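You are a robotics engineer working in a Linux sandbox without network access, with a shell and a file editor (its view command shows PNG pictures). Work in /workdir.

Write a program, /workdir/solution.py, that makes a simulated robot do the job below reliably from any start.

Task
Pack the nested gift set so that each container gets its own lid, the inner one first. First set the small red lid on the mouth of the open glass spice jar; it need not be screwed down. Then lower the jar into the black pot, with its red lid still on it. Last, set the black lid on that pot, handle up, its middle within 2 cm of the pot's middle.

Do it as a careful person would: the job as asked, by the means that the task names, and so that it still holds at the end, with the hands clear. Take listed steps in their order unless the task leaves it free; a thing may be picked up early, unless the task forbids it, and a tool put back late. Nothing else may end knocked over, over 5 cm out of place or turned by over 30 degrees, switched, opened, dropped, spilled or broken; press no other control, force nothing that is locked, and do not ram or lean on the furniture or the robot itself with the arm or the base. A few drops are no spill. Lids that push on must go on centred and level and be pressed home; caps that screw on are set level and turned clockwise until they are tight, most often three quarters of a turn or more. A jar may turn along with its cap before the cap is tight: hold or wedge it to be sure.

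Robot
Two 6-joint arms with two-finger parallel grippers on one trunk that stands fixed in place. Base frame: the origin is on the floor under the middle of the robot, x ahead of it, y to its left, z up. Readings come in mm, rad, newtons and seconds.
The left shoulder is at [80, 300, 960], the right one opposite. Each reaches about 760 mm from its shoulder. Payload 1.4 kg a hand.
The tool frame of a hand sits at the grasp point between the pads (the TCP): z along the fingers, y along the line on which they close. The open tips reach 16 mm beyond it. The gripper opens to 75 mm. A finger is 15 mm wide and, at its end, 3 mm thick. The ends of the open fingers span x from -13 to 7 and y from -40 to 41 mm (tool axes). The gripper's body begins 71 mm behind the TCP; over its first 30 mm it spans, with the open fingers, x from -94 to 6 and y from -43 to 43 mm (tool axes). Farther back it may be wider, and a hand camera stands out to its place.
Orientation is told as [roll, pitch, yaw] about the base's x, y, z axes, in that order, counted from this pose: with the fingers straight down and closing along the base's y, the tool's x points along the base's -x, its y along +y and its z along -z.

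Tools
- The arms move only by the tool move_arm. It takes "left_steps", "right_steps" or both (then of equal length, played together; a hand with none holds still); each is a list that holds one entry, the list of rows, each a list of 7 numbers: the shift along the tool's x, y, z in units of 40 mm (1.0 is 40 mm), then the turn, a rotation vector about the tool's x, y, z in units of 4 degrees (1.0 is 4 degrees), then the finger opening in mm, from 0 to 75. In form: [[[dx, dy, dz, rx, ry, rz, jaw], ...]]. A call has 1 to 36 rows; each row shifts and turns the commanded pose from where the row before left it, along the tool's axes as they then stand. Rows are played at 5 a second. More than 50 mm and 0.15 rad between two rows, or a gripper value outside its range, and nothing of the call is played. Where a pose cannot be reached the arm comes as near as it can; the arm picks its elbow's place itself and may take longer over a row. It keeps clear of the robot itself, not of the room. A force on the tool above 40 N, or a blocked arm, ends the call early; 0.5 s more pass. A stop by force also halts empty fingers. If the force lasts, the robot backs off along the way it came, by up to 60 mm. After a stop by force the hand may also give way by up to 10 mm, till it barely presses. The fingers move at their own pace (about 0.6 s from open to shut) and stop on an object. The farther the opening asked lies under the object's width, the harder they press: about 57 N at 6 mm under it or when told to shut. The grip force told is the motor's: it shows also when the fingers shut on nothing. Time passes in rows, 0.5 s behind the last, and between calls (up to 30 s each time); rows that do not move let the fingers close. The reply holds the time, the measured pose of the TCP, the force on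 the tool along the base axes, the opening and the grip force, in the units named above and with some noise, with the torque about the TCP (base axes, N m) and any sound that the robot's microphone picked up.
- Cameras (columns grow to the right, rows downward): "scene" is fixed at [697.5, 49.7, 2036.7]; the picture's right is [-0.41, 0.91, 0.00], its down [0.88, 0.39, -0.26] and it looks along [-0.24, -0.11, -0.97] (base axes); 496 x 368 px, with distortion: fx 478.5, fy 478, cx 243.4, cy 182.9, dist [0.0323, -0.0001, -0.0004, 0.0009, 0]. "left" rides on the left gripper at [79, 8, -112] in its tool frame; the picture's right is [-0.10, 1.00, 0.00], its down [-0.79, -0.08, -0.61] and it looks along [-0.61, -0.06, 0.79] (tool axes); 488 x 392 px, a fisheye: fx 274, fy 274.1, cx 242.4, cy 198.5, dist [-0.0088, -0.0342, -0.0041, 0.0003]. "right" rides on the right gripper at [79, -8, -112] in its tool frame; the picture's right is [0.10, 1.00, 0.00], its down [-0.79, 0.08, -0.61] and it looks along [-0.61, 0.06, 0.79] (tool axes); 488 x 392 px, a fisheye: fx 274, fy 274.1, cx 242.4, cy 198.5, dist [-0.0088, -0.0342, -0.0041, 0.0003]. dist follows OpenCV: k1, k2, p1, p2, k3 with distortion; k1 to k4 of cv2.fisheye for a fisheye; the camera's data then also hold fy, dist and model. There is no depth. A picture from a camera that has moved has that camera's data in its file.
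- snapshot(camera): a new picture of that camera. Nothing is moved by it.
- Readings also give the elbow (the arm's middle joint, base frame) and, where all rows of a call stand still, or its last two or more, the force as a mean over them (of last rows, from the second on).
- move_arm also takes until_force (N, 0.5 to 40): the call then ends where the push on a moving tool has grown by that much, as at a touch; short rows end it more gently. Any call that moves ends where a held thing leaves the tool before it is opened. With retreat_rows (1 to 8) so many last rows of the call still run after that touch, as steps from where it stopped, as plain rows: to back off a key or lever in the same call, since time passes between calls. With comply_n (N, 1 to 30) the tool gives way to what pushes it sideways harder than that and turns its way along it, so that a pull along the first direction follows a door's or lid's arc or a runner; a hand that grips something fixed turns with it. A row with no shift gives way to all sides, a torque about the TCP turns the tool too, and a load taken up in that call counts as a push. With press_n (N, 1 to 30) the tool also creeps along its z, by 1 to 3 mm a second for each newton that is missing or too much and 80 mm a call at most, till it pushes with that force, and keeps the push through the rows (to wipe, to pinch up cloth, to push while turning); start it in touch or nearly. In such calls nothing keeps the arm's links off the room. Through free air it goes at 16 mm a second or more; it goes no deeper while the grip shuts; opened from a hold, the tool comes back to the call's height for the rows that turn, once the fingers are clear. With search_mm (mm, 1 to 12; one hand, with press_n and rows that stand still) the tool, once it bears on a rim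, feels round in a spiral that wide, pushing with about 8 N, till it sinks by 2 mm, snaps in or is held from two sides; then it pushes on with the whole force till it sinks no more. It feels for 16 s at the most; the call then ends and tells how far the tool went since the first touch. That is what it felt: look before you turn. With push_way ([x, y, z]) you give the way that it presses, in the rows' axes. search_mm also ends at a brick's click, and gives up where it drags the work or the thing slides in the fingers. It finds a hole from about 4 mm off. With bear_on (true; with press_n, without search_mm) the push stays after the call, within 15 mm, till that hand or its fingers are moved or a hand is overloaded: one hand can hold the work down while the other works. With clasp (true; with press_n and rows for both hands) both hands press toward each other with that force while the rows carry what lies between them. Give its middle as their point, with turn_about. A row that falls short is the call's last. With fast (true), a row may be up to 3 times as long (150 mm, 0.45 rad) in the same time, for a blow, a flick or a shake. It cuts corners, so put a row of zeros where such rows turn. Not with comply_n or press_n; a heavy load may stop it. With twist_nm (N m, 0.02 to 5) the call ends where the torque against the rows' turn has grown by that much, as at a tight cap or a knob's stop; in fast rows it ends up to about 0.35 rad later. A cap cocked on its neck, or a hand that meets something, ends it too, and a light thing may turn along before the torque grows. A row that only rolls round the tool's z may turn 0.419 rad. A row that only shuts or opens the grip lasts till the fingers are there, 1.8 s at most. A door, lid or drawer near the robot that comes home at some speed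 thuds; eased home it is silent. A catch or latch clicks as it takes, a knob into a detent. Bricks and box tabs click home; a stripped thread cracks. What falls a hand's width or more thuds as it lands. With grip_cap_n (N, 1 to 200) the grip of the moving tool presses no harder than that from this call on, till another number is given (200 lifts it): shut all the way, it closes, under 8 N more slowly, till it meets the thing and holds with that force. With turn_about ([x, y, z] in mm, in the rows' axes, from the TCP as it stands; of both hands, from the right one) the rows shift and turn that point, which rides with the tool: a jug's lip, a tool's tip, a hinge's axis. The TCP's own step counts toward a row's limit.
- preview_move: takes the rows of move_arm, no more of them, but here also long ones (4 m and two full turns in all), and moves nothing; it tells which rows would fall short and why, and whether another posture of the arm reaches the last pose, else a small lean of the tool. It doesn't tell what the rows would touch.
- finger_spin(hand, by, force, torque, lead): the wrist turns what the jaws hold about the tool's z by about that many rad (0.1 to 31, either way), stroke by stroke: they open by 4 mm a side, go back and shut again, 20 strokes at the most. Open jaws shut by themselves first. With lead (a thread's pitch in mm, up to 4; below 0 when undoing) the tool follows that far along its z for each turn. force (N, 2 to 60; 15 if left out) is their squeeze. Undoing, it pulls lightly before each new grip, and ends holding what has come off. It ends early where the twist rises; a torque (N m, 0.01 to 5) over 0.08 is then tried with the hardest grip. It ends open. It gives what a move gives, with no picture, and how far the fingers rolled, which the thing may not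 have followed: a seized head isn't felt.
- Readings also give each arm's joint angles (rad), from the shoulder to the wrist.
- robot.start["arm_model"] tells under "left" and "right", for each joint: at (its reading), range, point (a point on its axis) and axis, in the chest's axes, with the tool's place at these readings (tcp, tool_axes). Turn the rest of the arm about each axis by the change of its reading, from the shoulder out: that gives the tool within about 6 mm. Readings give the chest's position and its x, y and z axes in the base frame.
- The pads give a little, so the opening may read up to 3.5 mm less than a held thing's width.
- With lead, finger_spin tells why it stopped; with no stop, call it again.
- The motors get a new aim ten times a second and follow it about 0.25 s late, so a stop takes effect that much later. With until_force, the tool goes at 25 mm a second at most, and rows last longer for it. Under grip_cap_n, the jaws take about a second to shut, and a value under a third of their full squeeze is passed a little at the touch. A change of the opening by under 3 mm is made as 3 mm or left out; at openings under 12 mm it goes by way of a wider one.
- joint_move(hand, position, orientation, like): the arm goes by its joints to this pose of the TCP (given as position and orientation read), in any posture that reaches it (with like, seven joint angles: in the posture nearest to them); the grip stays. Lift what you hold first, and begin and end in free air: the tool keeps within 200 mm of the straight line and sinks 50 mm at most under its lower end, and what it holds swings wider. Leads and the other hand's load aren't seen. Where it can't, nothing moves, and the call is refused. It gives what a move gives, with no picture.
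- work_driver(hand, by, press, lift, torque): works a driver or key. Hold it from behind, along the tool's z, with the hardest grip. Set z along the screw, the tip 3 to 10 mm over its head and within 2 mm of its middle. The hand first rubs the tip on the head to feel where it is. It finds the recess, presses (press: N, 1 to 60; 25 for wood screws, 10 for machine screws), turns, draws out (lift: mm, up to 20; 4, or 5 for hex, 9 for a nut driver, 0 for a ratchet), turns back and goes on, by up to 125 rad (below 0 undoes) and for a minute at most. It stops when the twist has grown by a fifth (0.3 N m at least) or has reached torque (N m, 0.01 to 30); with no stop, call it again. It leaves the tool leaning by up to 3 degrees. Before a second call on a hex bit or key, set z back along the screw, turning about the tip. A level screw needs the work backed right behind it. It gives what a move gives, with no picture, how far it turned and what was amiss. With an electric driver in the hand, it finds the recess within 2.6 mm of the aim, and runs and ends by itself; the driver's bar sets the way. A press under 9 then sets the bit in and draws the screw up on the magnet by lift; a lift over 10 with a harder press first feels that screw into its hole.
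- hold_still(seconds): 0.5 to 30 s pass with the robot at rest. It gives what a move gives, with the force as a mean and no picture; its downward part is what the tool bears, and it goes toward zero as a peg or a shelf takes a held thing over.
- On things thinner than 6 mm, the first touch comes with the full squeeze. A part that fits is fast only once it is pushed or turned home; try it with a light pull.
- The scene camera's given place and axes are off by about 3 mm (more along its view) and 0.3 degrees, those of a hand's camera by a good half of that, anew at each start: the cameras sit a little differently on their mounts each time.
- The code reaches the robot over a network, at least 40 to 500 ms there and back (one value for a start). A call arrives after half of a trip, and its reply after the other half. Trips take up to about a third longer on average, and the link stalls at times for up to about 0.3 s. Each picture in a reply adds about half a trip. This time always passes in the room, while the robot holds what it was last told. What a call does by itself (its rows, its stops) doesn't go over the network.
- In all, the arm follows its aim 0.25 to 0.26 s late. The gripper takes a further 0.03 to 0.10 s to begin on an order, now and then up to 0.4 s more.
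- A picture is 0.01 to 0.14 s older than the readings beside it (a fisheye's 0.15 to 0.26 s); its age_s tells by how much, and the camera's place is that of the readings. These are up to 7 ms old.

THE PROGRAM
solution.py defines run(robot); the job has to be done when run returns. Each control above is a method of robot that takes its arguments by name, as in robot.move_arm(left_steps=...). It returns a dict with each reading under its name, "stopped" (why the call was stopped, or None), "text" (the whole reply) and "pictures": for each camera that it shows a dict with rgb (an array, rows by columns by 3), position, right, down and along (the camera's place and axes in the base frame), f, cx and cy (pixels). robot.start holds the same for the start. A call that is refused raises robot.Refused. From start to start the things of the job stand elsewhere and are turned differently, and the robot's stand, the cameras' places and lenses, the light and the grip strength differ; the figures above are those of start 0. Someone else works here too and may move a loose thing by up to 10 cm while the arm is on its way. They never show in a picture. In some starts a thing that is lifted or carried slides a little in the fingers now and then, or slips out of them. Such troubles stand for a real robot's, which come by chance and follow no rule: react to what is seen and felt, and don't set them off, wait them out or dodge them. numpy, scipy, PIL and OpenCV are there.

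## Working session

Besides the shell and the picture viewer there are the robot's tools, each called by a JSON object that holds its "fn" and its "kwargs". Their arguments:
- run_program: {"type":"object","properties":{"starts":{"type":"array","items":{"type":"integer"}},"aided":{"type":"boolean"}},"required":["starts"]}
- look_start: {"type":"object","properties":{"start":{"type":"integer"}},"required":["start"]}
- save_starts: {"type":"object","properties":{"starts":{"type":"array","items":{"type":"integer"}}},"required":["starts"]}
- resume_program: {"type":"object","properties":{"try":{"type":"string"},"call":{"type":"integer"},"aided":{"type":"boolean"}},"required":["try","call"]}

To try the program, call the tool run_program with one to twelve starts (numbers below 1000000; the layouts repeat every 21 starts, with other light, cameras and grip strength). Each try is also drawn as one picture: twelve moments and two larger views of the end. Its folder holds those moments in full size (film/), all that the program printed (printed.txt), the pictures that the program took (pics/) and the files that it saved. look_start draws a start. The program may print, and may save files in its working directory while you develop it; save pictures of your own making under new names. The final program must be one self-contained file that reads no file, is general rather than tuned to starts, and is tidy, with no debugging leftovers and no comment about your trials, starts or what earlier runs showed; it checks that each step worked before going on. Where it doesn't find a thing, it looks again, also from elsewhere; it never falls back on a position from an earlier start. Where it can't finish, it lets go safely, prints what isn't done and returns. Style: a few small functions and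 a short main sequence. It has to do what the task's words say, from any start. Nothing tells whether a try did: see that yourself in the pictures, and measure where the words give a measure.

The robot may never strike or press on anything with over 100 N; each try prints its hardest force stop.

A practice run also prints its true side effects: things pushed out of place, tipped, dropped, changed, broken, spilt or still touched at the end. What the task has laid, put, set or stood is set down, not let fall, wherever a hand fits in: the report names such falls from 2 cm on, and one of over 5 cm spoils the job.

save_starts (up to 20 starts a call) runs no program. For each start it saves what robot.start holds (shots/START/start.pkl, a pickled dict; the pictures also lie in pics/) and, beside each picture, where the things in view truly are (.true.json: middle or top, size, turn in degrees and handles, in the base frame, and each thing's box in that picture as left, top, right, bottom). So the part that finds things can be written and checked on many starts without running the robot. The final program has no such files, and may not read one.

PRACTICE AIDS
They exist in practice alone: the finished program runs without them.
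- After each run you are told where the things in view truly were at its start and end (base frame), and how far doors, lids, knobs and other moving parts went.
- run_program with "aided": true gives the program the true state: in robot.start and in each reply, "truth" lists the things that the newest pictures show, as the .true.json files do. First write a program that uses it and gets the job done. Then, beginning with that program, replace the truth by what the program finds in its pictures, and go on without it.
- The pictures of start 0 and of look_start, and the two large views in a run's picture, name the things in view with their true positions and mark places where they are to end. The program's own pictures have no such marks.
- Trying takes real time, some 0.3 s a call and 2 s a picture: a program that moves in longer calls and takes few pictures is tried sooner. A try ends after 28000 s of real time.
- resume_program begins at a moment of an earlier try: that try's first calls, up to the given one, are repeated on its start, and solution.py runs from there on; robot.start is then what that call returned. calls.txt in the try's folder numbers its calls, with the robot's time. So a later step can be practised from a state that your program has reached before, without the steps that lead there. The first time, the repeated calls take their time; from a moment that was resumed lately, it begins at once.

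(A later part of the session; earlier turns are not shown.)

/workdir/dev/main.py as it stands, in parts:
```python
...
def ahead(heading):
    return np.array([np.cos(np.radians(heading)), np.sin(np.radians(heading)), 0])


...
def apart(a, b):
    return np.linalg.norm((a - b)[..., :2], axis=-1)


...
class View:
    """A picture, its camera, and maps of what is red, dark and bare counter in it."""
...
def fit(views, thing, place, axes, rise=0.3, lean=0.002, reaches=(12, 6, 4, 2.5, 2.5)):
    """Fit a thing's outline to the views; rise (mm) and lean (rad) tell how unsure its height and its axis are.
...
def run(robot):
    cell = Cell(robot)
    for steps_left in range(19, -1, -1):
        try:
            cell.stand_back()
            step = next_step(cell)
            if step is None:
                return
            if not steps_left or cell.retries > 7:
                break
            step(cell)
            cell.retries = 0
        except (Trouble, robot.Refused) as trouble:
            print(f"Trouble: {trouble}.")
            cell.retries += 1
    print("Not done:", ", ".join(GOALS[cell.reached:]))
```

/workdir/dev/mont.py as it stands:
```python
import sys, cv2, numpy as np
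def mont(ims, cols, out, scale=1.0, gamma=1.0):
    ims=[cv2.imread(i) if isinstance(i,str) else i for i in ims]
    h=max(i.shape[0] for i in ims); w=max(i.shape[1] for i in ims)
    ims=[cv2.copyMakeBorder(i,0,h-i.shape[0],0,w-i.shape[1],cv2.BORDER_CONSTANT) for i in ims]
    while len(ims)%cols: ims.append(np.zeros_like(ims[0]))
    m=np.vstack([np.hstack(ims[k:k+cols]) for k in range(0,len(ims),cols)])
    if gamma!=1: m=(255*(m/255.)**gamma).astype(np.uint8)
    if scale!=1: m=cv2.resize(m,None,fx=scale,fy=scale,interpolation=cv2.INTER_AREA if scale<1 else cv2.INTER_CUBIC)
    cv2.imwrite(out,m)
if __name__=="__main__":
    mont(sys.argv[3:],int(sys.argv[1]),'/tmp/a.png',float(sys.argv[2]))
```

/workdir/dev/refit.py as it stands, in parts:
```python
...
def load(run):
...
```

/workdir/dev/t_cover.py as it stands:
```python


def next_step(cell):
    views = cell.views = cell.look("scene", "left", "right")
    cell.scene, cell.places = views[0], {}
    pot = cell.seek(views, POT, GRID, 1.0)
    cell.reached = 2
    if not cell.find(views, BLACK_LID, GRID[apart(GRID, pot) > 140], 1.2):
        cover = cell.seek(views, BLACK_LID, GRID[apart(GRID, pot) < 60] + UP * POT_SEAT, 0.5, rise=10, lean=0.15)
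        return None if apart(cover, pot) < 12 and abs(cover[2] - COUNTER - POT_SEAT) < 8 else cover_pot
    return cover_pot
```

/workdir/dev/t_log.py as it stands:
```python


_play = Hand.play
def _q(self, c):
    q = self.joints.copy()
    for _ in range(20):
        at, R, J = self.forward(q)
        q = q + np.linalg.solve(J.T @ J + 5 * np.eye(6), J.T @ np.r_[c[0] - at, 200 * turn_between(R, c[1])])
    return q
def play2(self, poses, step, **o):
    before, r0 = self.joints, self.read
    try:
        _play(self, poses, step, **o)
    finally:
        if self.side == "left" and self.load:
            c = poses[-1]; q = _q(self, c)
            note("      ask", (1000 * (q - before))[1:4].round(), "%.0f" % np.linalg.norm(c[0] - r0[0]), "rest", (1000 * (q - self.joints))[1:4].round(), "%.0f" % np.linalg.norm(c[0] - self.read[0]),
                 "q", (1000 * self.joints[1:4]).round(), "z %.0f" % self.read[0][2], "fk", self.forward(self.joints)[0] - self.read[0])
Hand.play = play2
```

```bash
cd /workdir; for s in 30 135 219 156 51; do echo == $s; grep -E "RESULT" runs/048_start$s/notes.txt | cut -c1-220; done; tail -5 runs/048_start30/notes.txt | cut -c1-250
```

```text
== 30
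[56] RESULT wrist TROUBLE the left arm stopped short (stopped in row 32 (left hand): the held th calls 5 [-89.   39.  -85.7  38.5 -81.6  37.4 -85.8  51.6]
== 135
[70] RESULT wrist TROUBLE the left arm stopped short (stopped in row 3 (left hand): the arm was  calls 20 [-86.   59.  -78.8  61.9 -83.9  63.8 -87.4  75.8]
[94] RESULT all TROUBLE the left arm stopped short (stopped in row 3 (left hand): the arm was  calls 24 [-132.9   89.9 -135.9   88.3 -142.1   84.8 -115.5  100. ]
[117] RESULT cond TROUBLE the left arm stopped short (stopped in row 3 (left hand): the arm was  calls 23 [-165.8   89.7 -187.    86.1 -162.1   91.6 -141.1  110.3]
[139] RESULT wrist TROUBLE the left arm stopped short (stopped in row 3 (left hand): the arm was  calls 22 [-135.8   88.8 -124.8   89.5 -134.3   88.8 -130.1  106.3]
[181] RESULT all left 3.02 lid [ 2.  0. 98.] 0 calls 42 wrist [-148.1 -141.1 -126. ] tcp [77.  88.2 91.3]
[197] RESULT cond TROUBLE the left arm stopped short (stopped in row 3 (left hand): the arm was  calls 16 [-124.3   90.6 -129.8   92.  -129.5   92.6 -196.1  120.9]
[198] RESULT wrist TROUBLE the left arm stopped short (stopped in row 8 (left hand): the arm was  calls 1 [-105.9   80.4]
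[211] RESULT all TROUBLE the left arm stopped short (stopped in row 5 (left hand): the arm was  calls 13 [-166.2   86.2 -176.7   96.4 -175.2   99.5 -205.   129.7]
[229] RESULT cond TROUBLE the left arm stopped short (stopped in row 3 (left hand): the arm was  calls 18 [ -93.9   76.5  -98.    78.1 -100.2   78.9  -84.7   94. ]
== 219
[57] RESULT wrist TROUBLE the left arm stopped short (stopped in row 36 (left hand): the arm was calls 6 [ -83.6   38.6  -85.5   37.1  -82.7   36.6 -160.5   80.6]
[74] RESULT all TROUBLE the left arm stopped short (stopped in row 3 (left hand): the arm was  calls 17 [ -85.9   67.1  -76.3   66.   -77.5   65.9 -115.2   79.5]
[80] RESULT cond TROUBLE the left arm stopped short (stopped in row 5 (left hand): the arm was  calls 6 [-148.1   81.7 -157.9   85.5 -154.8   90.2 -226.6  119.9]
[82] RESULT wrist TROUBLE the left arm stopped short (stopped in row 6 (left hand): the arm was  calls 2 [-103.5   76.1 -176.5   96.5]
[122] RESULT all left 8.15 lid [  2.   1. 101.] 2 calls 40 wrist [-142.3 -133.5 -125.5] tcp [84.8 90.7 92.3]
[131] RESULT cond TROUBLE the left arm stopped short (stopped in row 4 (left hand): the arm was  calls 9 [-130.7   80.2 -119.9   85.5 -135.4   87.9 -200.3  120.6]
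[152] RESULT wrist TROUBLE the left arm stopped short (stopped in row 3 (left hand): the arm was  calls 21 [-78.1  78.7 -82.4  80.  -84.8  79.2 -29.3  87.7]
[154] RESULT all TROUBLE the left arm stopped short (stopped in row 7 (left hand): the arm was  calls 2 [-135.4   76.9 -248.4   96.9]
[164] RESULT cond TROUBLE the left arm stopped short (stopped in row 3 (left hand): the arm was  calls 10 [-202.6   85.  -196.2   99.1 -213.2   91.1 -179.2  125.1]
== 156
[75] RESULT wrist TROUBLE the left arm stopped short (stopped in row 3 (left hand): the arm was  calls 24 [ -89.4   57.5  -96.9   57.3  -85.4   61.4 -125.1   75. ]
[117] RESULT all left 11.31 lid [  6.   2. 104.] 1 calls 42 wrist [-179.1 -167.1 -141. ] tcp [82.4 89.3 93.8]
[152] RESULT cond left 8.57 lid [  3.   1. 103.] 1 calls 35 wrist [-162.8 -154.  -144.2] tcp [88.7 93.7 94.7]
[161] RESULT wrist TROUBLE the left arm stopped short (stopped in row 3 (left hand): the arm was  calls 9 [-142.4   89.8 -145.7   87.  -163.5   83.5 -168.6  120.9]
[172] RESULT all TROUBLE the left arm stopped short (stopped in row 5 (left hand): the arm was  calls 11 [-110.    70.7  -91.5   79.4 -113.3   70.  -197.8  106.7]
[191] RESULT cond TROUBLE the left arm stopped short (stopped in row 3 (left hand): the arm was  calls 19 [-80.8  73.7 -82.2  73.5 -99.8  70.6 -53.3  83.4]
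[229] RESULT wrist left 10.70 lid [  0.   2. 103.] 1 calls 38 wrist [-202.  -190.3 -169.6] tcp [90.6 97.5 99.4]
[233] RESULT all TROUBLE the left arm stopped short (stopped in row 5 (left hand): the arm was  calls 4 [-172.5   94.5 -176.    95.  -168.8   93.3 -237.9  125.7]
[269] RESULT cond left 7.70 lid [  1.   1. 100.] 2 calls 36 wrist [-105.3 -100.3  -88.5] tcp [71.  75.3 76.3]
== 51
[71] RESULT wrist TROUBLE the left arm stopped short (stopped in row 4 (left hand): the held thi calls 4 [-84.3  40.2 -85.9  36.3 -83.   33.8 -16.1  12.6]
[55]   settle left [ 541.4  276.8 1158.1] [64.8 -2.9] miss [0.8 0.1 2.1] [-0.1 -0.5 -0.2] tilt 64.78 lag [-1.  -1.3  4.4 -9.5  0.4 -1.3] 
[56] STOP stopped in row 32 (left hand): the held thing left the tool; the commanded pose is now the measured one clock: 72.0 | left_position: [558.7, -22.1, 1224.4] | left_orientation: [-0.014, -1.344, -0.491] | left_contact_force: [0.1, -0.5, 0.1] 
[56] TROUBLE the left arm stopped short (stopped in row 32 (left hand): the held thing left the tool; the commanded pose is now the measured one)
[56] RESULT wrist TROUBLE the left arm stopped short (stopped in row 32 (left hand): the held th calls 5 [-89.   39.  -85.7  38.5 -81.6  37.4 -85.8  51.6]
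[56] cpu 7.32
```

```bash
cd /workdir; cat dev/main.py dev/rec.py dev/t_cover.py dev/t_log.py | sed 's/range(19, -1, -1)/range(3, -1, -1)/' > solution.py
```

```text
(no output)
```

{"fn": "run_program", "kwargs": {"starts": [11,32,53,74,95,137,158,179,215,35,56,77], "aided": true}}

```text
start 11: the program ran to its end; ended at 103 s after 97 calls; force stops 0; side effects: none; picture: runs/049_start11/film.png
truly, at the start (base frame, mm): lid middle [560.0, -320.0, 923.0], turned -90.0 degrees; paprika jar middle [692.0, -388.0, 964.0], turned -105.0 degrees; black pot middle [472.0, -41.0, 983.0], turned 98.0 degrees; black pot lid middle [690.0, 274.0, 949.0], turned -66.0 degrees
truly, at the end (base frame, mm): lid middle [560.0, -320.0, 923.0], turned -90.0 degrees; paprika jar middle [692.0, -388.0, 964.0], turned -105.0 degrees; black pot middle [472.0, -41.0, 983.0], turned 98.0 degrees; black pot lid middle [471.0, -39.0, 1081.0], turned -39.0 degrees

start 32: the program ran to its end; ended at 155 s after 114 calls; force stops 0; side effects: none; picture: runs/049_start32/film.png
truly, at the start (base frame, mm): lid middle [560.0, -320.0, 923.0], turned -90.0 degrees; paprika jar middle [692.0, -388.0, 964.0], turned -105.0 degrees; black pot middle [472.0, -41.0, 983.0], turned 98.0 degrees; black pot lid middle [690.0, 274.0, 949.0], turned -66.0 degrees
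truly, at the end (base frame, mm): lid middle [560.0, -320.0, 923.0], turned -90.0 degrees; paprika jar middle [692.0, -388.0, 964.0], turned -105.0 degrees; black pot middle [472.0, -41.0, 983.0], turned 98.0 degrees; black pot lid middle [473.0, -45.0, 1085.0], turned -40.0 degrees
Trouble: the black lid isn't where it was.

start 53: the program ran to its end; ended at 134 s after 99 calls; force stops 0; side effects: none; picture: runs/049_start53/film.png
truly, at the start (base frame, mm): lid middle [560.0, -320.0, 923.0], turned -90.0 degrees; paprika jar middle [692.0, -388.0, 964.0], turned -105.0 degrees; black pot middle [472.0, -41.0, 983.0], turned 98.0 degrees; black pot lid middle [690.0, 274.0, 949.0], turned -66.0 degrees
truly, at the end (base frame, mm): lid middle [560.0, -320.0, 923.0], turned -90.0 degrees; paprika jar middle [692.0, -388.0, 964.0], turned -105.0 degrees; black pot middle [472.0, -41.0, 983.0], turned 98.0 degrees; black pot lid middle [470.0, -40.0, 1081.0], turned -40.0 degrees

start 74: the program ran to its end; ended at 95 s after 74 calls; force stops 0; side effects: none; picture: runs/049_start74/film.png
truly, at the start (base frame, mm): lid middle [560.0, -320.0, 923.0], turned -90.0 degrees; paprika jar middle [692.0, -388.0, 964.0], turned -105.0 degrees; black pot middle [472.0, -41.0, 983.0], turned 98.0 degrees; black pot lid middle [690.0, 274.0, 949.0], turned -66.0 degrees
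truly, at the end (base frame, mm): lid middle [560.0, -320.0, 923.0], turned -90.0 degrees; paprika jar middle [692.0, -388.0, 964.0], turned -105.0 degrees; black pot middle [472.0, -41.0, 983.0], turned 98.0 degrees; black pot lid middle [690.0, 274.0, 949.0], turned -66.0 degrees
Trouble: the black lid isn't where it was.
Trouble: the black lid isn't where it was.
Trouble: the black lid isn't where it was.
Not done: the black lid on the pot

start 95: the program ran to its end; ended at 152 s after 103 calls; force stops 0; side effects: none; picture: runs/049_start95/film.png
truly, at the start (base frame, mm): lid middle [560.0, -320.0, 923.0], turned -90.0 degrees; paprika jar middle [692.0, -388.0, 964.0], turned -105.0 degrees; black pot middle [472.0, -41.0, 983.0], turned 98.0 degrees; black pot lid middle [690.0, 274.0, 949.0], turned -66.0 degrees
truly, at the end (base frame, mm): lid middle [560.0, -320.0, 923.0], turned -90.0 degrees; paprika jar middle [692.0, -388.0, 964.0], turned -105.0 degrees; black pot middle [472.0, -41.0, 983.0], turned 98.0 degrees; black pot lid middle [493.0, -26.0, 1087.0], turned -38.0 degrees
Trouble: the left arm stopped short (stopped in row 3 (left hand): the held thing left the tool; the commanded pose is now the measured one).
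Trouble: the black lid isn't where it was.
Trouble: the black lid isn't where it was.
Not done: the black lid on the pot

start 137: the program ran to its end; ended at 189 s after 144 calls; force stops 0; side effects: none; picture: runs/049_start137/film.png
truly, at the start (base frame, mm): lid middle [560.0, -320.0, 923.0], turned -90.0 degrees; paprika jar middle [692.0, -388.0, 964.0], turned -105.0 degrees; black pot middle [472.0, -41.0, 983.0], turned 98.0 degrees; black pot lid middle [690.0, 274.0, 949.0], turned -66.0 degrees
truly, at the end (base frame, mm): lid middle [560.0, -320.0, 923.0], turned -90.0 degrees; paprika jar middle [692.0, -388.0, 964.0], turned -105.0 degrees; black pot middle [472.0, -41.0, 983.0], turned 98.0 degrees; black pot lid middle [472.0, -42.0, 1081.0], turned -39.0 degrees
Trouble: the black lid isn't where it was.
Trouble: the black lid isn't where it was.

start 158: the program ran to its end; ended at 123 s after 94 calls; force stops 0; side effects: none; picture: runs/049_start158/film.png
truly, at the start (base frame, mm): lid middle [560.0, -320.0, 923.0], turned -90.0 degrees; paprika jar middle [692.0, -388.0, 964.0], turned -105.0 degrees; black pot middle [472.0, -41.0, 983.0], turned 98.0 degrees; black pot lid middle [690.0, 274.0, 949.0], turned -66.0 degrees
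truly, at the end (base frame, mm): lid middle [560.0, -320.0, 923.0], turned -90.0 degrees; paprika jar middle [692.0, -388.0, 964.0], turned -105.0 degrees; black pot middle [472.0, -41.0, 983.0], turned 98.0 degrees; black pot lid middle [468.0, -42.0, 1085.0], turned -39.0 degrees

start 179: the program ran to its end; ended at 203 s after 148 calls; force stops 0; side effects: none; picture: runs/049_start179/film.png
truly, at the start (base frame, mm): lid middle [560.0, -320.0, 923.0], turned -90.0 degrees; paprika jar middle [692.0, -388.0, 964.0], turned -105.0 degrees; black pot middle [472.0, -41.0, 983.0], turned 98.0 degrees; black pot lid middle [690.0, 274.0, 949.0], turned -66.0 degrees
truly, at the end (base frame, mm): lid middle [560.0, -320.0, 923.0], turned -90.0 degrees; paprika jar middle [692.0, -388.0, 964.0], turned -105.0 degrees; black pot middle [472.0, -41.0, 983.0], turned 98.0 degrees; black pot lid middle [470.0, -41.0, 1081.0], turned -39.0 degrees
Trouble: the left arm stopped short (stopped in row 12 (left hand): the held thing left the tool; the commanded pose is now the measured one).

start 215: the program ran to its end; ended at 160 s after 112 calls; force stops 0; side effects: none; picture: runs/049_start215/film.png
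truly, at the start (base frame, mm): lid middle [560.0, -220.0, 923.0], turned -90.0 degrees; paprika jar middle [699.0, -269.0, 964.0], turned -116.0 degrees; black pot middle [498.0, -27.0, 983.0], turned -108.0 degrees; black pot lid middle [668.0, 270.0, 949.0], turned -16.0 degrees
truly, at the end (base frame, mm): lid middle [560.0, -220.0, 923.0], turned -90.0 degrees; paprika jar middle [699.0, -269.0, 964.0], turned -116.0 degrees; black pot middle [498.0, -27.0, 983.0], turned -108.0 degrees; black pot lid middle [498.0, -29.0, 1084.0], turned -37.0 degrees
Trouble: the black lid isn't where it was.

start 35: the program ran to its end; ended at 91 s after 88 calls; force stops 0; side effects: none; picture: runs/049_start35/film.png
truly, at the start (base frame, mm): lid middle [560.0, -270.0, 923.0], turned -90.0 degrees; paprika jar middle [737.0, -302.0, 964.0], turned -53.0 degrees; black pot middle [515.0, -59.0, 983.0], turned 99.0 degrees; black pot lid middle [652.0, 264.0, 949.0], turned 131.0 degrees
truly, at the end (base frame, mm): lid middle [560.0, -270.0, 923.0], turned -90.0 degrees; paprika jar middle [737.0, -302.0, 964.0], turned -53.0 degrees; black pot middle [515.0, -59.0, 983.0], turned 99.0 degrees; black pot lid middle [516.0, -60.0, 1084.0], turned 142.0 degrees

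start 56: the program ran to its end; ended at 182 s after 141 calls; force stops 0; side effects: none; picture: runs/049_start56/film.png
truly, at the start (base frame, mm): lid middle [560.0, -270.0, 923.0], turned -90.0 degrees; paprika jar middle [737.0, -302.0, 964.0], turned -53.0 degrees; black pot middle [515.0, -59.0, 983.0], turned 99.0 degrees; black pot lid middle [652.0, 264.0, 949.0], turned 131.0 degrees
truly, at the end (base frame, mm): lid middle [560.0, -270.0, 923.0], turned -90.0 degrees; paprika jar middle [737.0, -302.0, 964.0], turned -53.0 degrees; black pot middle [515.0, -59.0, 983.0], turned 99.0 degrees; black pot lid middle [514.0, -57.0, 1081.0], turned 142.0 degrees
Trouble: the left arm stopped short (stopped in row 7 (left hand): the held thing left the tool; the commanded pose is now the measured one).

start 77: the program ran to its end; ended at 149 s after 145 calls; force stops 0; side effects: none; picture: runs/049_start77/film.png
truly, at the start (base frame, mm): lid middle [560.0, -270.0, 923.0], turned -90.0 degrees; paprika jar middle [737.0, -302.0, 964.0], turned -53.0 degrees; black pot middle [515.0, -59.0, 983.0], turned 99.0 degrees; black pot lid middle [652.0, 264.0, 949.0], turned 131.0 degrees
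truly, at the end (base frame, mm): lid middle [560.0, -270.0, 923.0], turned -90.0 degrees; paprika jar middle [737.0, -302.0, 964.0], turned -53.0 degrees; black pot middle [515.0, -59.0, 983.0], turned 99.0 degrees; black pot lid middle [514.0, -58.0, 1081.0], turned 142.0 degrees
Trouble: the left arm stopped short (stopped in row 5 (left hand): the held thing left the tool; the commanded pose is now the measured one).
```

```bash
cd /workdir; for s in 74 95 137 32 215; do echo == $s; grep -B6 "TROUBLE the black lid isn" runs/049_start$s/notes.txt | cut -c1-190; done
```

```text
== 74
[15]   look right  [-0.2 -0.7  0.3] [0.  0.1 0. ]
[15]   fit the black lid 3 [692.9 264.5 914.1] moved [ 1.  -1.1  0.2] lean [-0.  0.] q 0.74 | err [ 2.8 -9.5  0.1] tilt 0
[19]   settle left [ 690.9  266.3 1007.4] [ 65.2 -43.1] miss [-0.4 -0.2  2.4] [ 0.2 -0.8 -0.1] tilt 69.44 lag [  3.1   2.1  21.8 -21.5   1.8   5.6] 
[22]   look left MISS [0. 0. 0.] [0. 0. 0.]
[22]   look right  [-0.  -0.2  0. ] [ 0.  0. -0.]
[22]   fit the black lid 3 [692.8 265.2 914.1] moved [-0.   0.7 -0. ] lean [-0.  0.] q 0.39 | err [ 2.8 -8.8  0.1] tilt 0
[22] TROUBLE the black lid isn't where it was
--
[34]   look right  [ 0.1 -0.1  0. ] [ 0.  0. -0.]
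[34]   fit the black lid 3 [693.2 264.3 914.1] moved [ 1.2 -1.2  0.2] lean [-0.  0.] q 0.85 | err [ 3.2 -9.7  0.1] tilt 0
[41]   settle left [ 691.   265.9 1007.3] [ 66.1 -38.1] miss [-0.   0.5 -5.3] [0.2 0.3 0.2] tilt 66.07 lag [ 2.8  9.3 -1.9  2.3  2.6  3.5] 
[44]   look left  [-2.9 -1.7 -1.1] [ 0.1 -0.  -0. ]
[44]   look right  [-0.1 -0.1 -0.1] [ 0. -0. -0.]
[44]   fit the black lid 3 [691.9 265.8 914.2] moved [-1.3  1.6  0.1] lean [-0. -0.] q 0.38 | err [ 1.9 -8.2  0.2] tilt 0
[44] TROUBLE the black lid isn't where it was
--
[59]   look right  [ 0.2 -0.7  0.6] [0.1 0.  0. ]
[59]   fit the black lid 3 [691.4 265.4 914.3] moved [-0.  -0.5  0.3] lean [-0.  0.] q 0.89 | err [ 1.4 -8.6  0.3] tilt 0
[62]   settle left [ 689.2  267.1 1007.5] [ 67.2 -38.1] miss [-0.3  0.3  0.6] [-0.1  0.  -0.2] tilt 67.16 lag [ 1.6  6.5  3.6 -6.7  2.4  0.1] 
[65]   look left  [-1.3 -0.5  0.2] [0.1 0.  0.1]
[65]   look right  [ 0.  -0.3  0.4] [0. 0. 0.]
[65]   fit the black lid 3 [691.3 266.1 914.5] moved [-0.1  0.7  0.2] lean [-0. -0.] q 0.41 | err [ 1.3 -7.9  0.5] tilt 0
[65] TROUBLE the black lid isn't where it was
== 95
[67]   look right  [ 0.2  0.  -0.1] [ 0.  0. -0.]
[67]   fit the black lid 3 [ 499.   -29.7 1048.6] moved [1.5 0.1 0.3] lean [-0. -0.] q 0.49 | err [ 6.  -3.7 -3.4] tilt 0
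[70]   settle left [ 496.9  -28.1 1142.2] [ 57.3 -37. ] miss [-1.4 -0.2  1.4] [-0.2  0.1  0.2] tilt 57.29 lag [ -1.3  10.9 -11.8  -0.2  -1.4  -2.2] 
[73]   look left MISS [0. 0. 0.] [0. 0. 0.]
[73]   look right  [ 0.1  0.1 -0.1] [-0. -0. -0.]
[73]   fit the black lid 3 [ 500.8  -31.1 1048.6] moved [ 1.8 -1.5  0. ] lean [-0. -0.] q 0.45 | err [ 7.7 -5.1 -3.4] tilt 0
[73] TROUBLE the black lid isn't where it was
--
[88]   look right  [ 0.  -0.4 -0.1] [ 0.1  0.  -0. ]
[88]   fit the black lid 3 [ 499.9  -30.2 1050.4] moved [ 2.8 -1.2  0.5] lean [-0.  0.] q 0.55 | err [ 6.9 -4.2 -1.6] tilt 0
[91]   settle left [ 497.9  -28.7 1144. ] [ 56.7 -37. ] miss [ 0.1  0.6 -1.4] [-0.  -0.3 -0. ] tilt 56.73 lag [  1.8  -3.7  21.7 -13.8   1.6   2. ] 
[94]   look left MISS [0. 0. 0.] [0. 0. 0.]
[94]   look right  [-0.1 -0.2 -0.2] [ 0. -0.  0.]
[94]   fit the black lid 3 [ 498.   -28.9 1050.5] moved [-1.9  1.3  0.1] lean [-0. -0.] q 0.35 | err [ 5.  -2.9 -1.5] tilt 0
[94] TROUBLE the black lid isn't where it was
== 137
[15]   look right  [-0.4 -0.1 -0.1] [ 0.  -0.  -0.1]
[15]   fit the black lid 3 [689.  279.7 914.4] moved [0.3 1.1 0.3] lean [-0.  0.] q 0.79 | err [-1.   5.7  0.4] tilt 0
[20]   settle left [ 687.1  281.7 1007.5] [ 67.3 -46.9] miss [-0.5 -0.1 -1.2] [ 0.2 -0.6 -0.1] tilt 70.84 lag [  3.1   0.6  29.1 -29.7   3.4   8. ] 
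[23]   look left MISS [0. 0. 0.] [0. 0. 0.]
[23]   look right  [-0.1 -0.1 -0.1] [ 0.  0. -0.]
[23]   fit the black lid 3 [691.2 280.5 914.4] moved [2.2 0.9 0.1] lean [-0. -0.] q 0.39 | err [1.2 6.5 0.4] tilt 0
[23] TROUBLE the black lid isn't where it was
--
[35]   look right  [-0.2 -0.2  0. ] [ 0. -0.  0.]
[35]   fit the black lid 3 [688.8 279.5 914.2] moved [0.1 0.8 0.2] lean [-0.  0.] q 0.82 | err [-1.2  5.5  0.2] tilt 0
[40]   settle left [ 686.8  281.3 1007.4] [ 67.2 -41.9] miss [ 0.8  0.3 -0.6] [ 0.  -0.4 -0.2] tilt 67.53 lag [  4.6  -6.3  20.5 -21.2   6.7   6.6] 
[43]   look left  [-3.2  0.1 -0. ] [ 0.1 -0.1 -0.1]
[43]   look right  [-0.1 -0.2  0. ] [ 0. -0. -0.]
[43]   fit the black lid 3 [688.3 279.2 914.4] moved [-0.5 -0.2  0.1] lean [-0. -0.] q 0.44 | err [-1.7  5.2  0.4] tilt 0
[43] TROUBLE the black lid isn't where it was
== 32
[15]   look right  [-0.  -0.5  1.4] [0.  0.2 0.1]
[15]   fit the black lid 3 [696.7 266.3 914.3] moved [ 0.7 -0.5  0.4] lean [-0.  0.] q 0.76 | err [ 6.6 -7.7  0.3] tilt 0
[20]   settle left [ 694.7  268.2 1007.5] [ 65.7 -43. ] miss [ 0.7 -0.7  1.3] [ 0.1 -0.6 -0. ] tilt 68.40 lag [  2.1  -6.7  25.1 -20.3   1.7   6.5] 
[23]   look left  [-2.5 -0.6 -2.2] [-0.   0.2 -0.1]
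[23]   look right  [-0.  -0.2  0.1] [ 0.  0. -0.]
[23]   fit the black lid 3 [695.7 267.8 914.4] moved [-0.9  1.5  0.1] lean [-0. -0.] q 0.44 | err [ 5.7 -6.2  0.4] tilt 0
[23] TROUBLE the black lid isn't where it was
== 215
[15]   look right  [-0.2 -0.5 -0.1] [ 0. -0. -0.]
[15]   fit the black lid 3 [666.7 269.3 914. ] moved [-0.7 -0.1 -0. ] lean [-0.  0.] q 0.84 | err [-1.3 -0.6 -0. ] tilt 0
[20]   settle left [ 664.4  269.9 1007.8] [ 53.  -12.9] miss [-0.   0.1  0.8] [-0.2 -0.3  0. ] tilt 53.05 lag [ 4.3  7.8  3.4 -2.2  4.8  4.8] 
[23]   look left  [ 2.8  0.4 -0.3] [0.  0.  0.1]
[23]   look right  [-0.  -0.2 -0. ] [ 0. -0. -0.]
[23]   fit the black lid 3 [672.6 269.9 914. ] moved [ 5.8  0.5 -0. ] lean [ 0. -0.] q 0.14 | err [-33.4 -68.1  -0. ] tilt 0
[23] TROUBLE the black lid isn't where it was
```

```bash
cd /workdir; for s in 11 32 53 95 137 158 179 215 35 56 77; do echo "== $s: $(grep ask runs/049_start$s/notes.txt | sed -E 's/.*rest \[[^]]*\] ([0-9]+).*/\1/' | tr '\n' ' ')"; done
```

```text
== 11: 35 42 50 49 43 43 71 70 67 50 50 50 53 53 53 53 52 52 51 52 53 53 53 53 53 54 54 53 53 52 50 48 49 48 47 45 43 41 39 37 35 33 
== 32: 30 45 49 52 50 71 75 72 49 53 51 49 48 46 44 45 45 47 48 50 53 54 54 54 52 54 52 51 49 48 45 44 41 39 38 35 
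== 53: 27 43 50 53 50 70 70 65 65 46 44 52 54 49 48 55 55 54 55 56 55 55 54 54 54 55 55 55 55 55 54 55 55 55 55 54 52 49 47 44 42 40 
== 95: 31 42 45 44 73 62 66 68 23 
== 137: 31 42 43 47 50 52 53 72 71 62 63 52 38 39 37 41 43 42 40 39 39 43 48 50 51 51 51 50 51 51 51 51 50 48 47 45 43 41 39 37 35 
== 158: 32 42 46 54 58 59 55 71 67 67 51 50 53 56 58 55 53 51 53 51 51 52 54 53 53 53 52 53 54 54 53 55 54 54 52 50 48 46 44 42 40 
== 179: 31 41 46 54 58 59 61 69 35 44 46 45 69 63 38 35 40 50 50 47 47 45 48 47 48 49 48 49 49 49 49 48 48 49 48 48 48 49 47 45 46 43 41 39 36 34 32 30 
== 215: 53 39 38 70 53 72 55 76 115 107 75 60 63 51 47 54 51 46 46 51 48 52 48 49 45 43 42 40 41 39 47 44 44 45 45 43 41 39 37 35 33 32 29 
== 35: 34 40 42 41 63 58 49 48 52 49 50 51 50 48 47 48 52 56 56 57 57 57 55 57 57 57 56 54 51 49 47 45 44 
== 56: 38 43 40 118 31 41 63 56 51 55 46 55 59 51 51 51 49 47 46 44 44 48 50 53 54 56 55 56 56 56 57 57 54 55 55 53 50 48 46 44 42 
== 77: 33 42 38 63 54 53 315 36 55 55 58 57 55 53 49 47 46 46 43 48 50 51 52 48 47 45 44 45 43 43 45 49 56 59 59 57 59 59 56 54 52 50 48 46 
```

```bash
cd /workdir; for s in 11 32 53 137 158 179 215; do echo "== $s"; grep ask runs/049_start$s/notes.txt | awk '{ if ($0 ~ /rest \[[^]]*\] (6[0-9]|7[0-9]|1[0-9][0-9]) /) print }' | cut -c1-130; done; grep -E "STOP|TROUBLE" runs/049_start215/notes.txt | cut -c1-150
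```

```text
== 11
[49]       ask [-297.  -44. -137.] 212 rest [ -49.  -42. -102.] 71 q [775. 618. 569.] z 1119 fk [0.  0.2 0.1]
[50]       ask [-42. -86. -78.] 81 rest [ -54.  -27. -111.] 70 q [787. 559. 602.] z 1130 fk [-0.1  0.5  0.3]
[51]       ask [ -57.  -27. -116.] 73 rest [ -43.  -40. -106.] 67 q [773. 572. 592.] z 1135 fk [ 0.  -0.2 -0.1]
== 32
[71]       ask [-253. -115. -113.] 217 rest [ -51.  -31. -109.] 71 q [798. 581. 546.] z 1124 fk [ 0.3 -0.   0.7]
[72]       ask [ -51.  -48. -103.] 77 rest [ -49.  -48. -103.] 75 q [796. 581. 546.] z 1126 fk [0.4 0.3 0.2]
[73]       ask [-50. -61. -98.] 80 rest [ -52.  -33. -107.] 72 q [798. 553. 555.] z 1135 fk [ 0.4 -0.5  0.7]
== 53
[50]       ask [-327.   -0. -163.] 219 rest [ -46.  -41. -102.] 70 q [780. 600. 548.] z 1128 fk [-0.2 -0.6 -0.1]
[51]       ask [-45. -59. -95.] 75 rest [-43. -47. -97.] 70 q [778. 588. 550.] z 1134 fk [0.1 0.3 0.4]
[52]       ask [ -43.  -50. -101.] 72 rest [ -49.  -19. -115.] 65 q [784. 557. 564.] z 1141 fk [-0.1 -0.2  0.1]
[53]       ask [ -62.   17. -141.] 62 rest [ -49.  -16. -120.] 65 q [771. 590. 543.] z 1138 fk [-0.2  0.3  0.7]
== 137
[95]       ask [-250. -122.  -84.] 214 rest [ -55.  -31. -110.] 72 q [784. 616. 546.] z 1119 fk [ 0.3 -0.2 -0.3]
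[96]       ask [-51. -61. -94.] 79 rest [ -52.  -31. -110.] 71 q [785. 586. 562.] z 1127 fk [ 0.1 -0.8  0.7]
[97]       ask [ -55.  -29. -115.] 73 rest [ -45.  -21. -112.] 62 q [775. 578. 559.] z 1139 fk [ 0.   0.1 -0.6]
[98]       ask [ -58.   23. -143.] 57 rest [ -39.  -36. -108.] 63 q [756. 637. 524.] z 1132 fk [-0.  -0.4 -0.8]
== 158
[48]       ask [-335.   17. -199.] 225 rest [ -54.  -27. -118.] 71 q [784. 569. 560.] z 1137 fk [ 0.5  0.1 -0.5]
[49]       ask [ -50.  -33. -126.] 73 rest [ -46.  -31. -114.] 67 q [780. 567. 548.] z 1143 fk [ 0.2  0.2 -0.8]
[50]       ask [ -52.   -5. -136.] 65 rest [ -45.  -26. -122.] 67 q [773. 588. 534.] z 1140 fk [ 0.1 -0.  -0.1]
== 179
[48]       ask [-36. -75. -45.] 62 rest [-41. -61. -52.] 61 q [1047.  595.  602.] z 973 fk [-0.1  0.1  0.4]
[52]       ask [-312.  -58. -122.] 226 rest [-80. -11. -79.] 69 q [815. 548. 559.] z 1129 fk [-0.4  0.3 -0.5]
[100]       ask [-245.  -12. -254.] 210 rest [ -43.  -40. -109.] 69 q [796. 602. 539.] z 1119 fk [-0.3 -0.4  0. ]
[101]       ask [-41. -77. -92.] 80 rest [ -50.  -13. -118.] 63 q [805. 538. 565.] z 1136 fk [-0.1  0.2  0.3]
== 215
[59]       ask [-230.  -47. -213.] 207 rest [ -59.  -21. -109.] 70 q [749. 627. 496.] z 1147 fk [ 0.2  0.3 -0.9]
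[61]       ask [ -61.   58. -160.] 48 rest [ -68.    2. -134.] 72 q [756. 588. 524.] z 1154 fk [-0.2 -0.2 -0.5]
[63]       ask [ -71.   79. -177.] 49 rest [ -82.   20. -147.] 76 q [756. 593. 515.] z 1153 fk [-0.1 -0.5  0.4]
[64]       ask [ -76.  -21. -122.] 86 rest [ -88.  -27. -216.] 115 q [768. 599. 609.] z 1124 fk [ 0.2  0.2 -0.3]
[65]       ask [ -87.   25. -241.] 96 rest [ -64.  -51. -201.] 107 q [745. 675. 569.] z 1112 fk [-0.1  0.7  0.1]
[66]       ask [ -58.  -72. -176.] 107 rest [ -60.  -34. -101.] 75 q [747. 637. 494.] z 1144 fk [ 0.3  0.2 -0.1]
[67]       ask [ -44. -111.  -55.] 90 rest [-37. -38. -85.] 60 q [740. 564. 524.] z 1173 fk [ 0.1 -0.   0.4]
[68]       ask [ -48.   -8. -106.] 58 rest [ -52.  -16. -102.] 63 q [744. 572. 520.] z 1168 fk [0.  0.6 0.6]
[23] TROUBLE the black lid isn't where it was
[64] STOP stopped in row 2 (left hand): the arm was blocked; the commanded pose is now the measured one clock: 91.4 | left_position: [693.5, 335.2, 11
[64] TROUBLE the left arm stopped short (stopped in row 2 (left hand): the arm was blocked; the commanded pose is now the measured one)
[65] STOP stopped in row 8 (left hand): the arm was blocked; the commanded pose is now the measured one clock: 94.4 | left_position: [692.9, 335.9, 11
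[65] TROUBLE the left arm stopped short (stopped in row 8 (left hand): the arm was blocked; the commanded pose is now the measured one)
```

```bash
cd /workdir; cat dev/pv.py; python dev/pv.py 3 1.3 049_start74 20 21 22 42 43 44
```

```text
import pickle,sys,numpy as np; sys.path.insert(0,'dev')
from mont import mont
ims=[]
for a in sys.argv[3:]:
    if 'start' in a: L,F=pickle.load(open(f'runs/{a}/log.pkl','rb')); continue
    for c,p in L[int(a)][1]['pictures'].items():
        im=p['rgb'][...,::-1]; ims.append(np.ascontiguousarray(im if c=='scene' else im[::-1,::-1]))
mont(ims,int(sys.argv[1]),'/tmp/a.png',float(sys.argv[2]),0.75)
```

View /tmp/a.png

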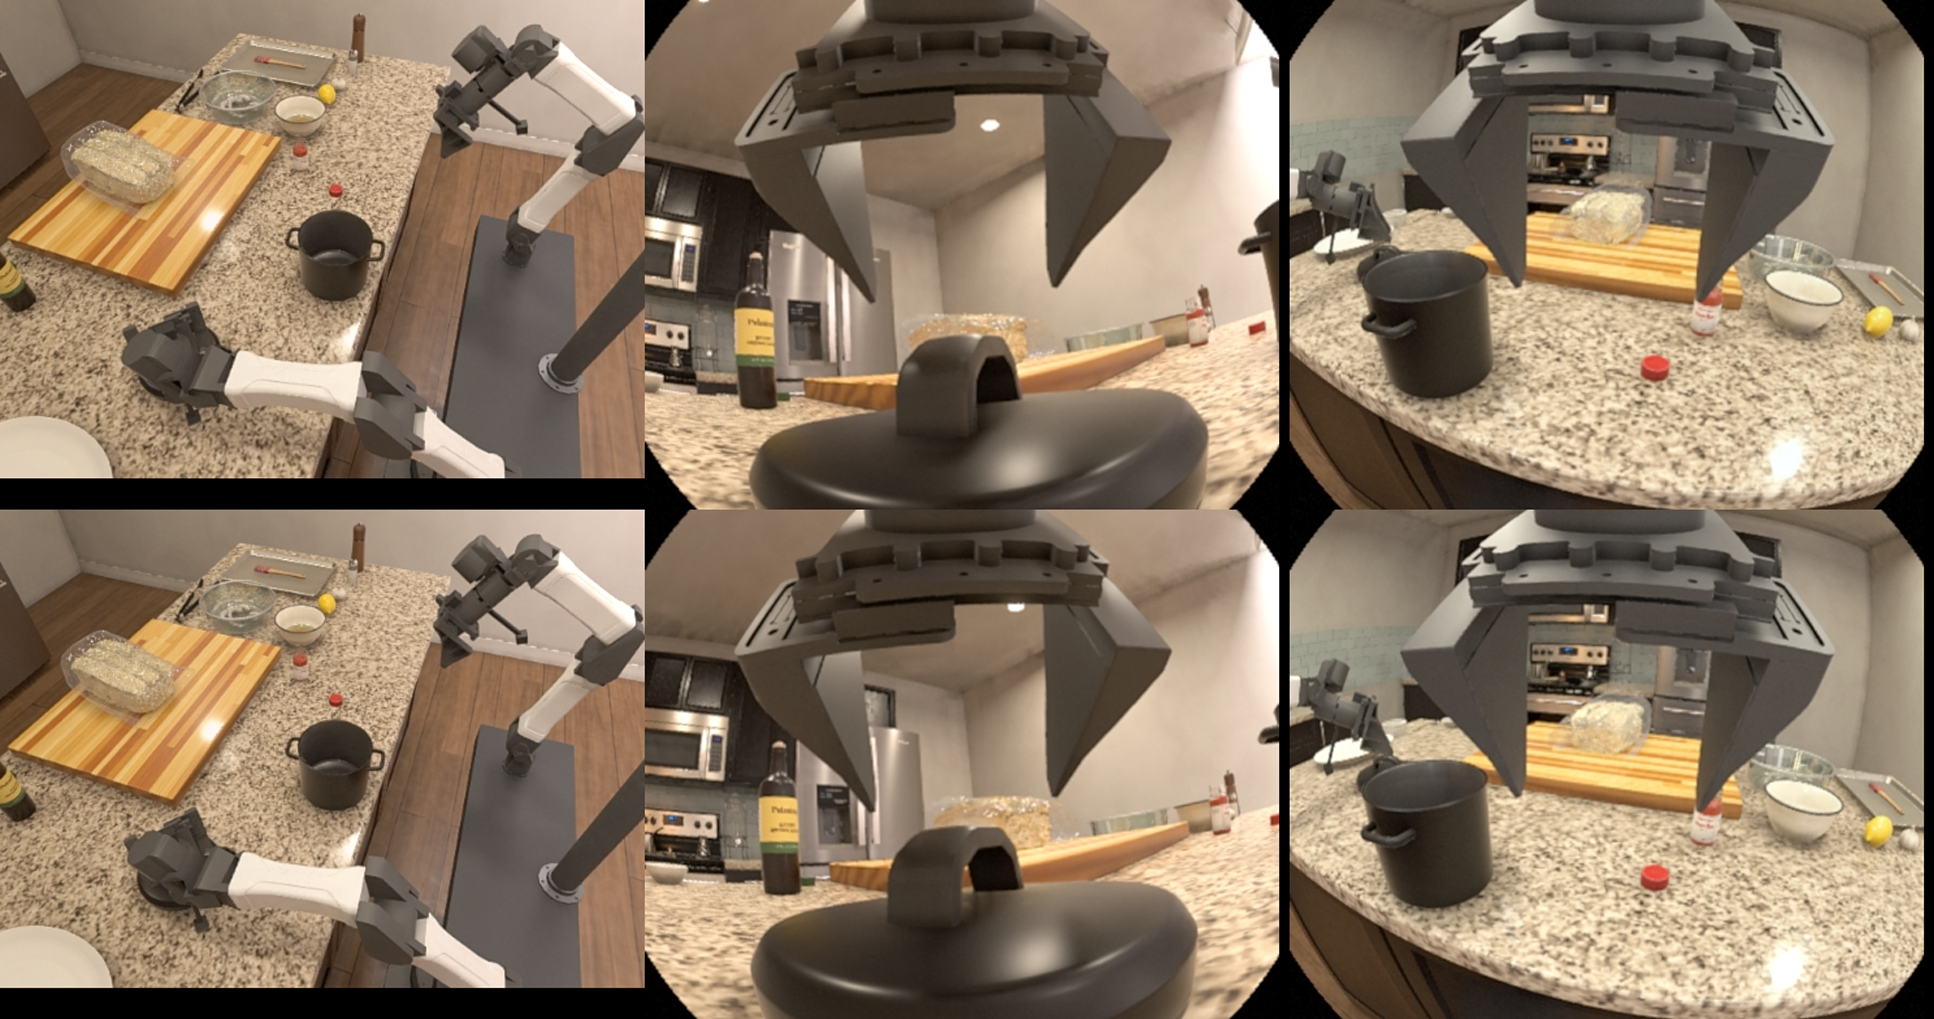

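```bash
cd /workdir; cat > dev/qs.py <<'E'
import re,glob,sys,numpy as np
rows={}
for f in sorted(glob.glob('runs/0[2-9]*/notes.txt')):
    if int(f[5:8])<24: continue
    L=open(f).read().split('\n')
    for i,l in enumerate(L):
        m=re.search(r'fit (the black lid|the pot) (\d) \[(.*?)\] moved \[(.*?)\] lean \[(.*?)\] q ([\d.]+) \| err \[(.*?)\]',l)
        if not m or 'find' in L[i+1] or 'hold' in L[i+1]: continue
        err=np.array(m[7].split(),float); mv=np.array(m[4].split(),float)
        rows.setdefault(m[1],[]).append((float(m[6]),np.linalg.norm(err[:2]),np.linalg.norm(mv[:2]),f[5:-10],l[:6]))
for k,v in rows.items():
    a=np.array([x[:3] for x in v])
    ok=a[:,1]<17
    print(k,len(v),'there: hist',np.histogram(a[ok,0],np.arange(0,1.01,.05))[0])
    print('   moved:',sorted([(x[0],round(x[1]),round(x[2]),x[3]) for x in v if x[1]>=17]))
    print('   low there:',sorted([(x[0],round(x[1]),round(x[2]),x[3]) for x in v if x[1]<17 and x[0]<0.5]))
E
python dev/qs.py
```

```text
the pot 153 there: hist [ 0  0  0  0  0  0  0  0  1  2  7  9 21 42 34 24  8  2  3  0]
   moved: []
   low there: [(0.4, 6, 4, '044_start30'), (0.49, 9, 1, '046_start30'), (0.49, 9, 4, '044_start30')]
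the black lid 390 there: hist [  0   0   0   0   0   0   1   3   3   3   2   3   7   7  11  37  94 103
  71  36]
   moved: [(0.11, 71, 4, '048_start51'), (0.12, 74, 24, '032_start146'), (0.14, 76, 6, '049_start215'), (0.16, 65, 6, '038_start215'), (0.16, 81, 3, '044_start135'), (0.21, 73, 25, '032_start142'), (0.22, 55, 29, '034_start209'), (0.25, 71, 28, '037_start215'), (0.28, 125, 43, '046_start156')]
   low there: [(0.35, 6, 2, '049_start95'), (0.38, 8, 2, '049_start74'), (0.39, 7, 2, '049_start137'), (0.39, 9, 1, '049_start74'), (0.41, 8, 1, '049_start74'), (0.44, 5, 1, '049_start137'), (0.44, 8, 2, '049_start32'), (0.45, 9, 2, '049_start95'), (0.48, 8, 1, '049_start32'), (0.49, 7, 2, '049_start95')]
```

```bash
cd /workdir; cat > dev/shift.py <<'E'
import sys,pickle,glob,numpy as np
sys.path.insert(0,'dev'); import main as M
from multiprocessing import Pool
def job(f):
    out=[]; rng=np.random.default_rng(1)
    try: L,F=pickle.load(open(f,'rb'))
    except Exception: return out
    n=0
    for call,name,vs,place,axes,k,r,t in F:
        if name not in('the pot','the black lid') or k or r[2]<0.33: continue
        n+=1
        if n>6: break
        views=[]
        for c,p,R in vs:
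            v=M.View(list(L[c][1]['pictures'].values())[0]); v.p,v.R=p,R; views.append(v)
        th=M.POT if name=='the pot' else M.BLACK_LID
        for d in (20,30,45,60,80,100):
            s=r[0]+d*M.ahead(rng.uniform(0,360))
            p,_,q=M.fit(views,th,s,axes)
            out.append((name=='the pot',d,q,M.apart(p,s),M.apart(p,r[0])))
    return out
fs=sorted(glob.glob('runs/0[34]*/log.pkl'))
fs=[f for f in fs if f[5:8] in('033','036','041','049')]
with Pool(4) as P: a=np.array(sum(P.map(job,fs),[]))
for pot in (1,0):
    b=a[a[:,0]==pot]
    for d in (20,30,45,60,80,100):
        c=b[b[:,1]==d]
        print('pot' if pot else 'lid',d,len(c),[int(((c[:,2]>=t)&(c[:,3]<=12)&(c[:,4]>6)).sum()) for t in (.25,.3,.35,.4,.45)])
E
nproc; time python dev/shift.py
```

```text
2
pot 20 40 [0, 0, 0, 0, 0]
pot 30 40 [0, 0, 0, 0, 0]
pot 45 40 [0, 0, 0, 0, 0]
pot 60 40 [1, 0, 0, 0, 0]
pot 80 40 [0, 0, 0, 0, 0]
pot 100 40 [0, 0, 0, 0, 0]
lid 20 146 [1, 0, 0, 0, 0]
lid 30 146 [0, 0, 0, 0, 0]
lid 45 146 [0, 0, 0, 0, 0]
lid 60 146 [4, 1, 1, 1, 0]
lid 80 146 [4, 2, 0, 0, 0]
lid 100 146 [3, 0, 0, 0, 0]
real	3m3.595s
user	5m49.625s
sys	0m1.137s
```

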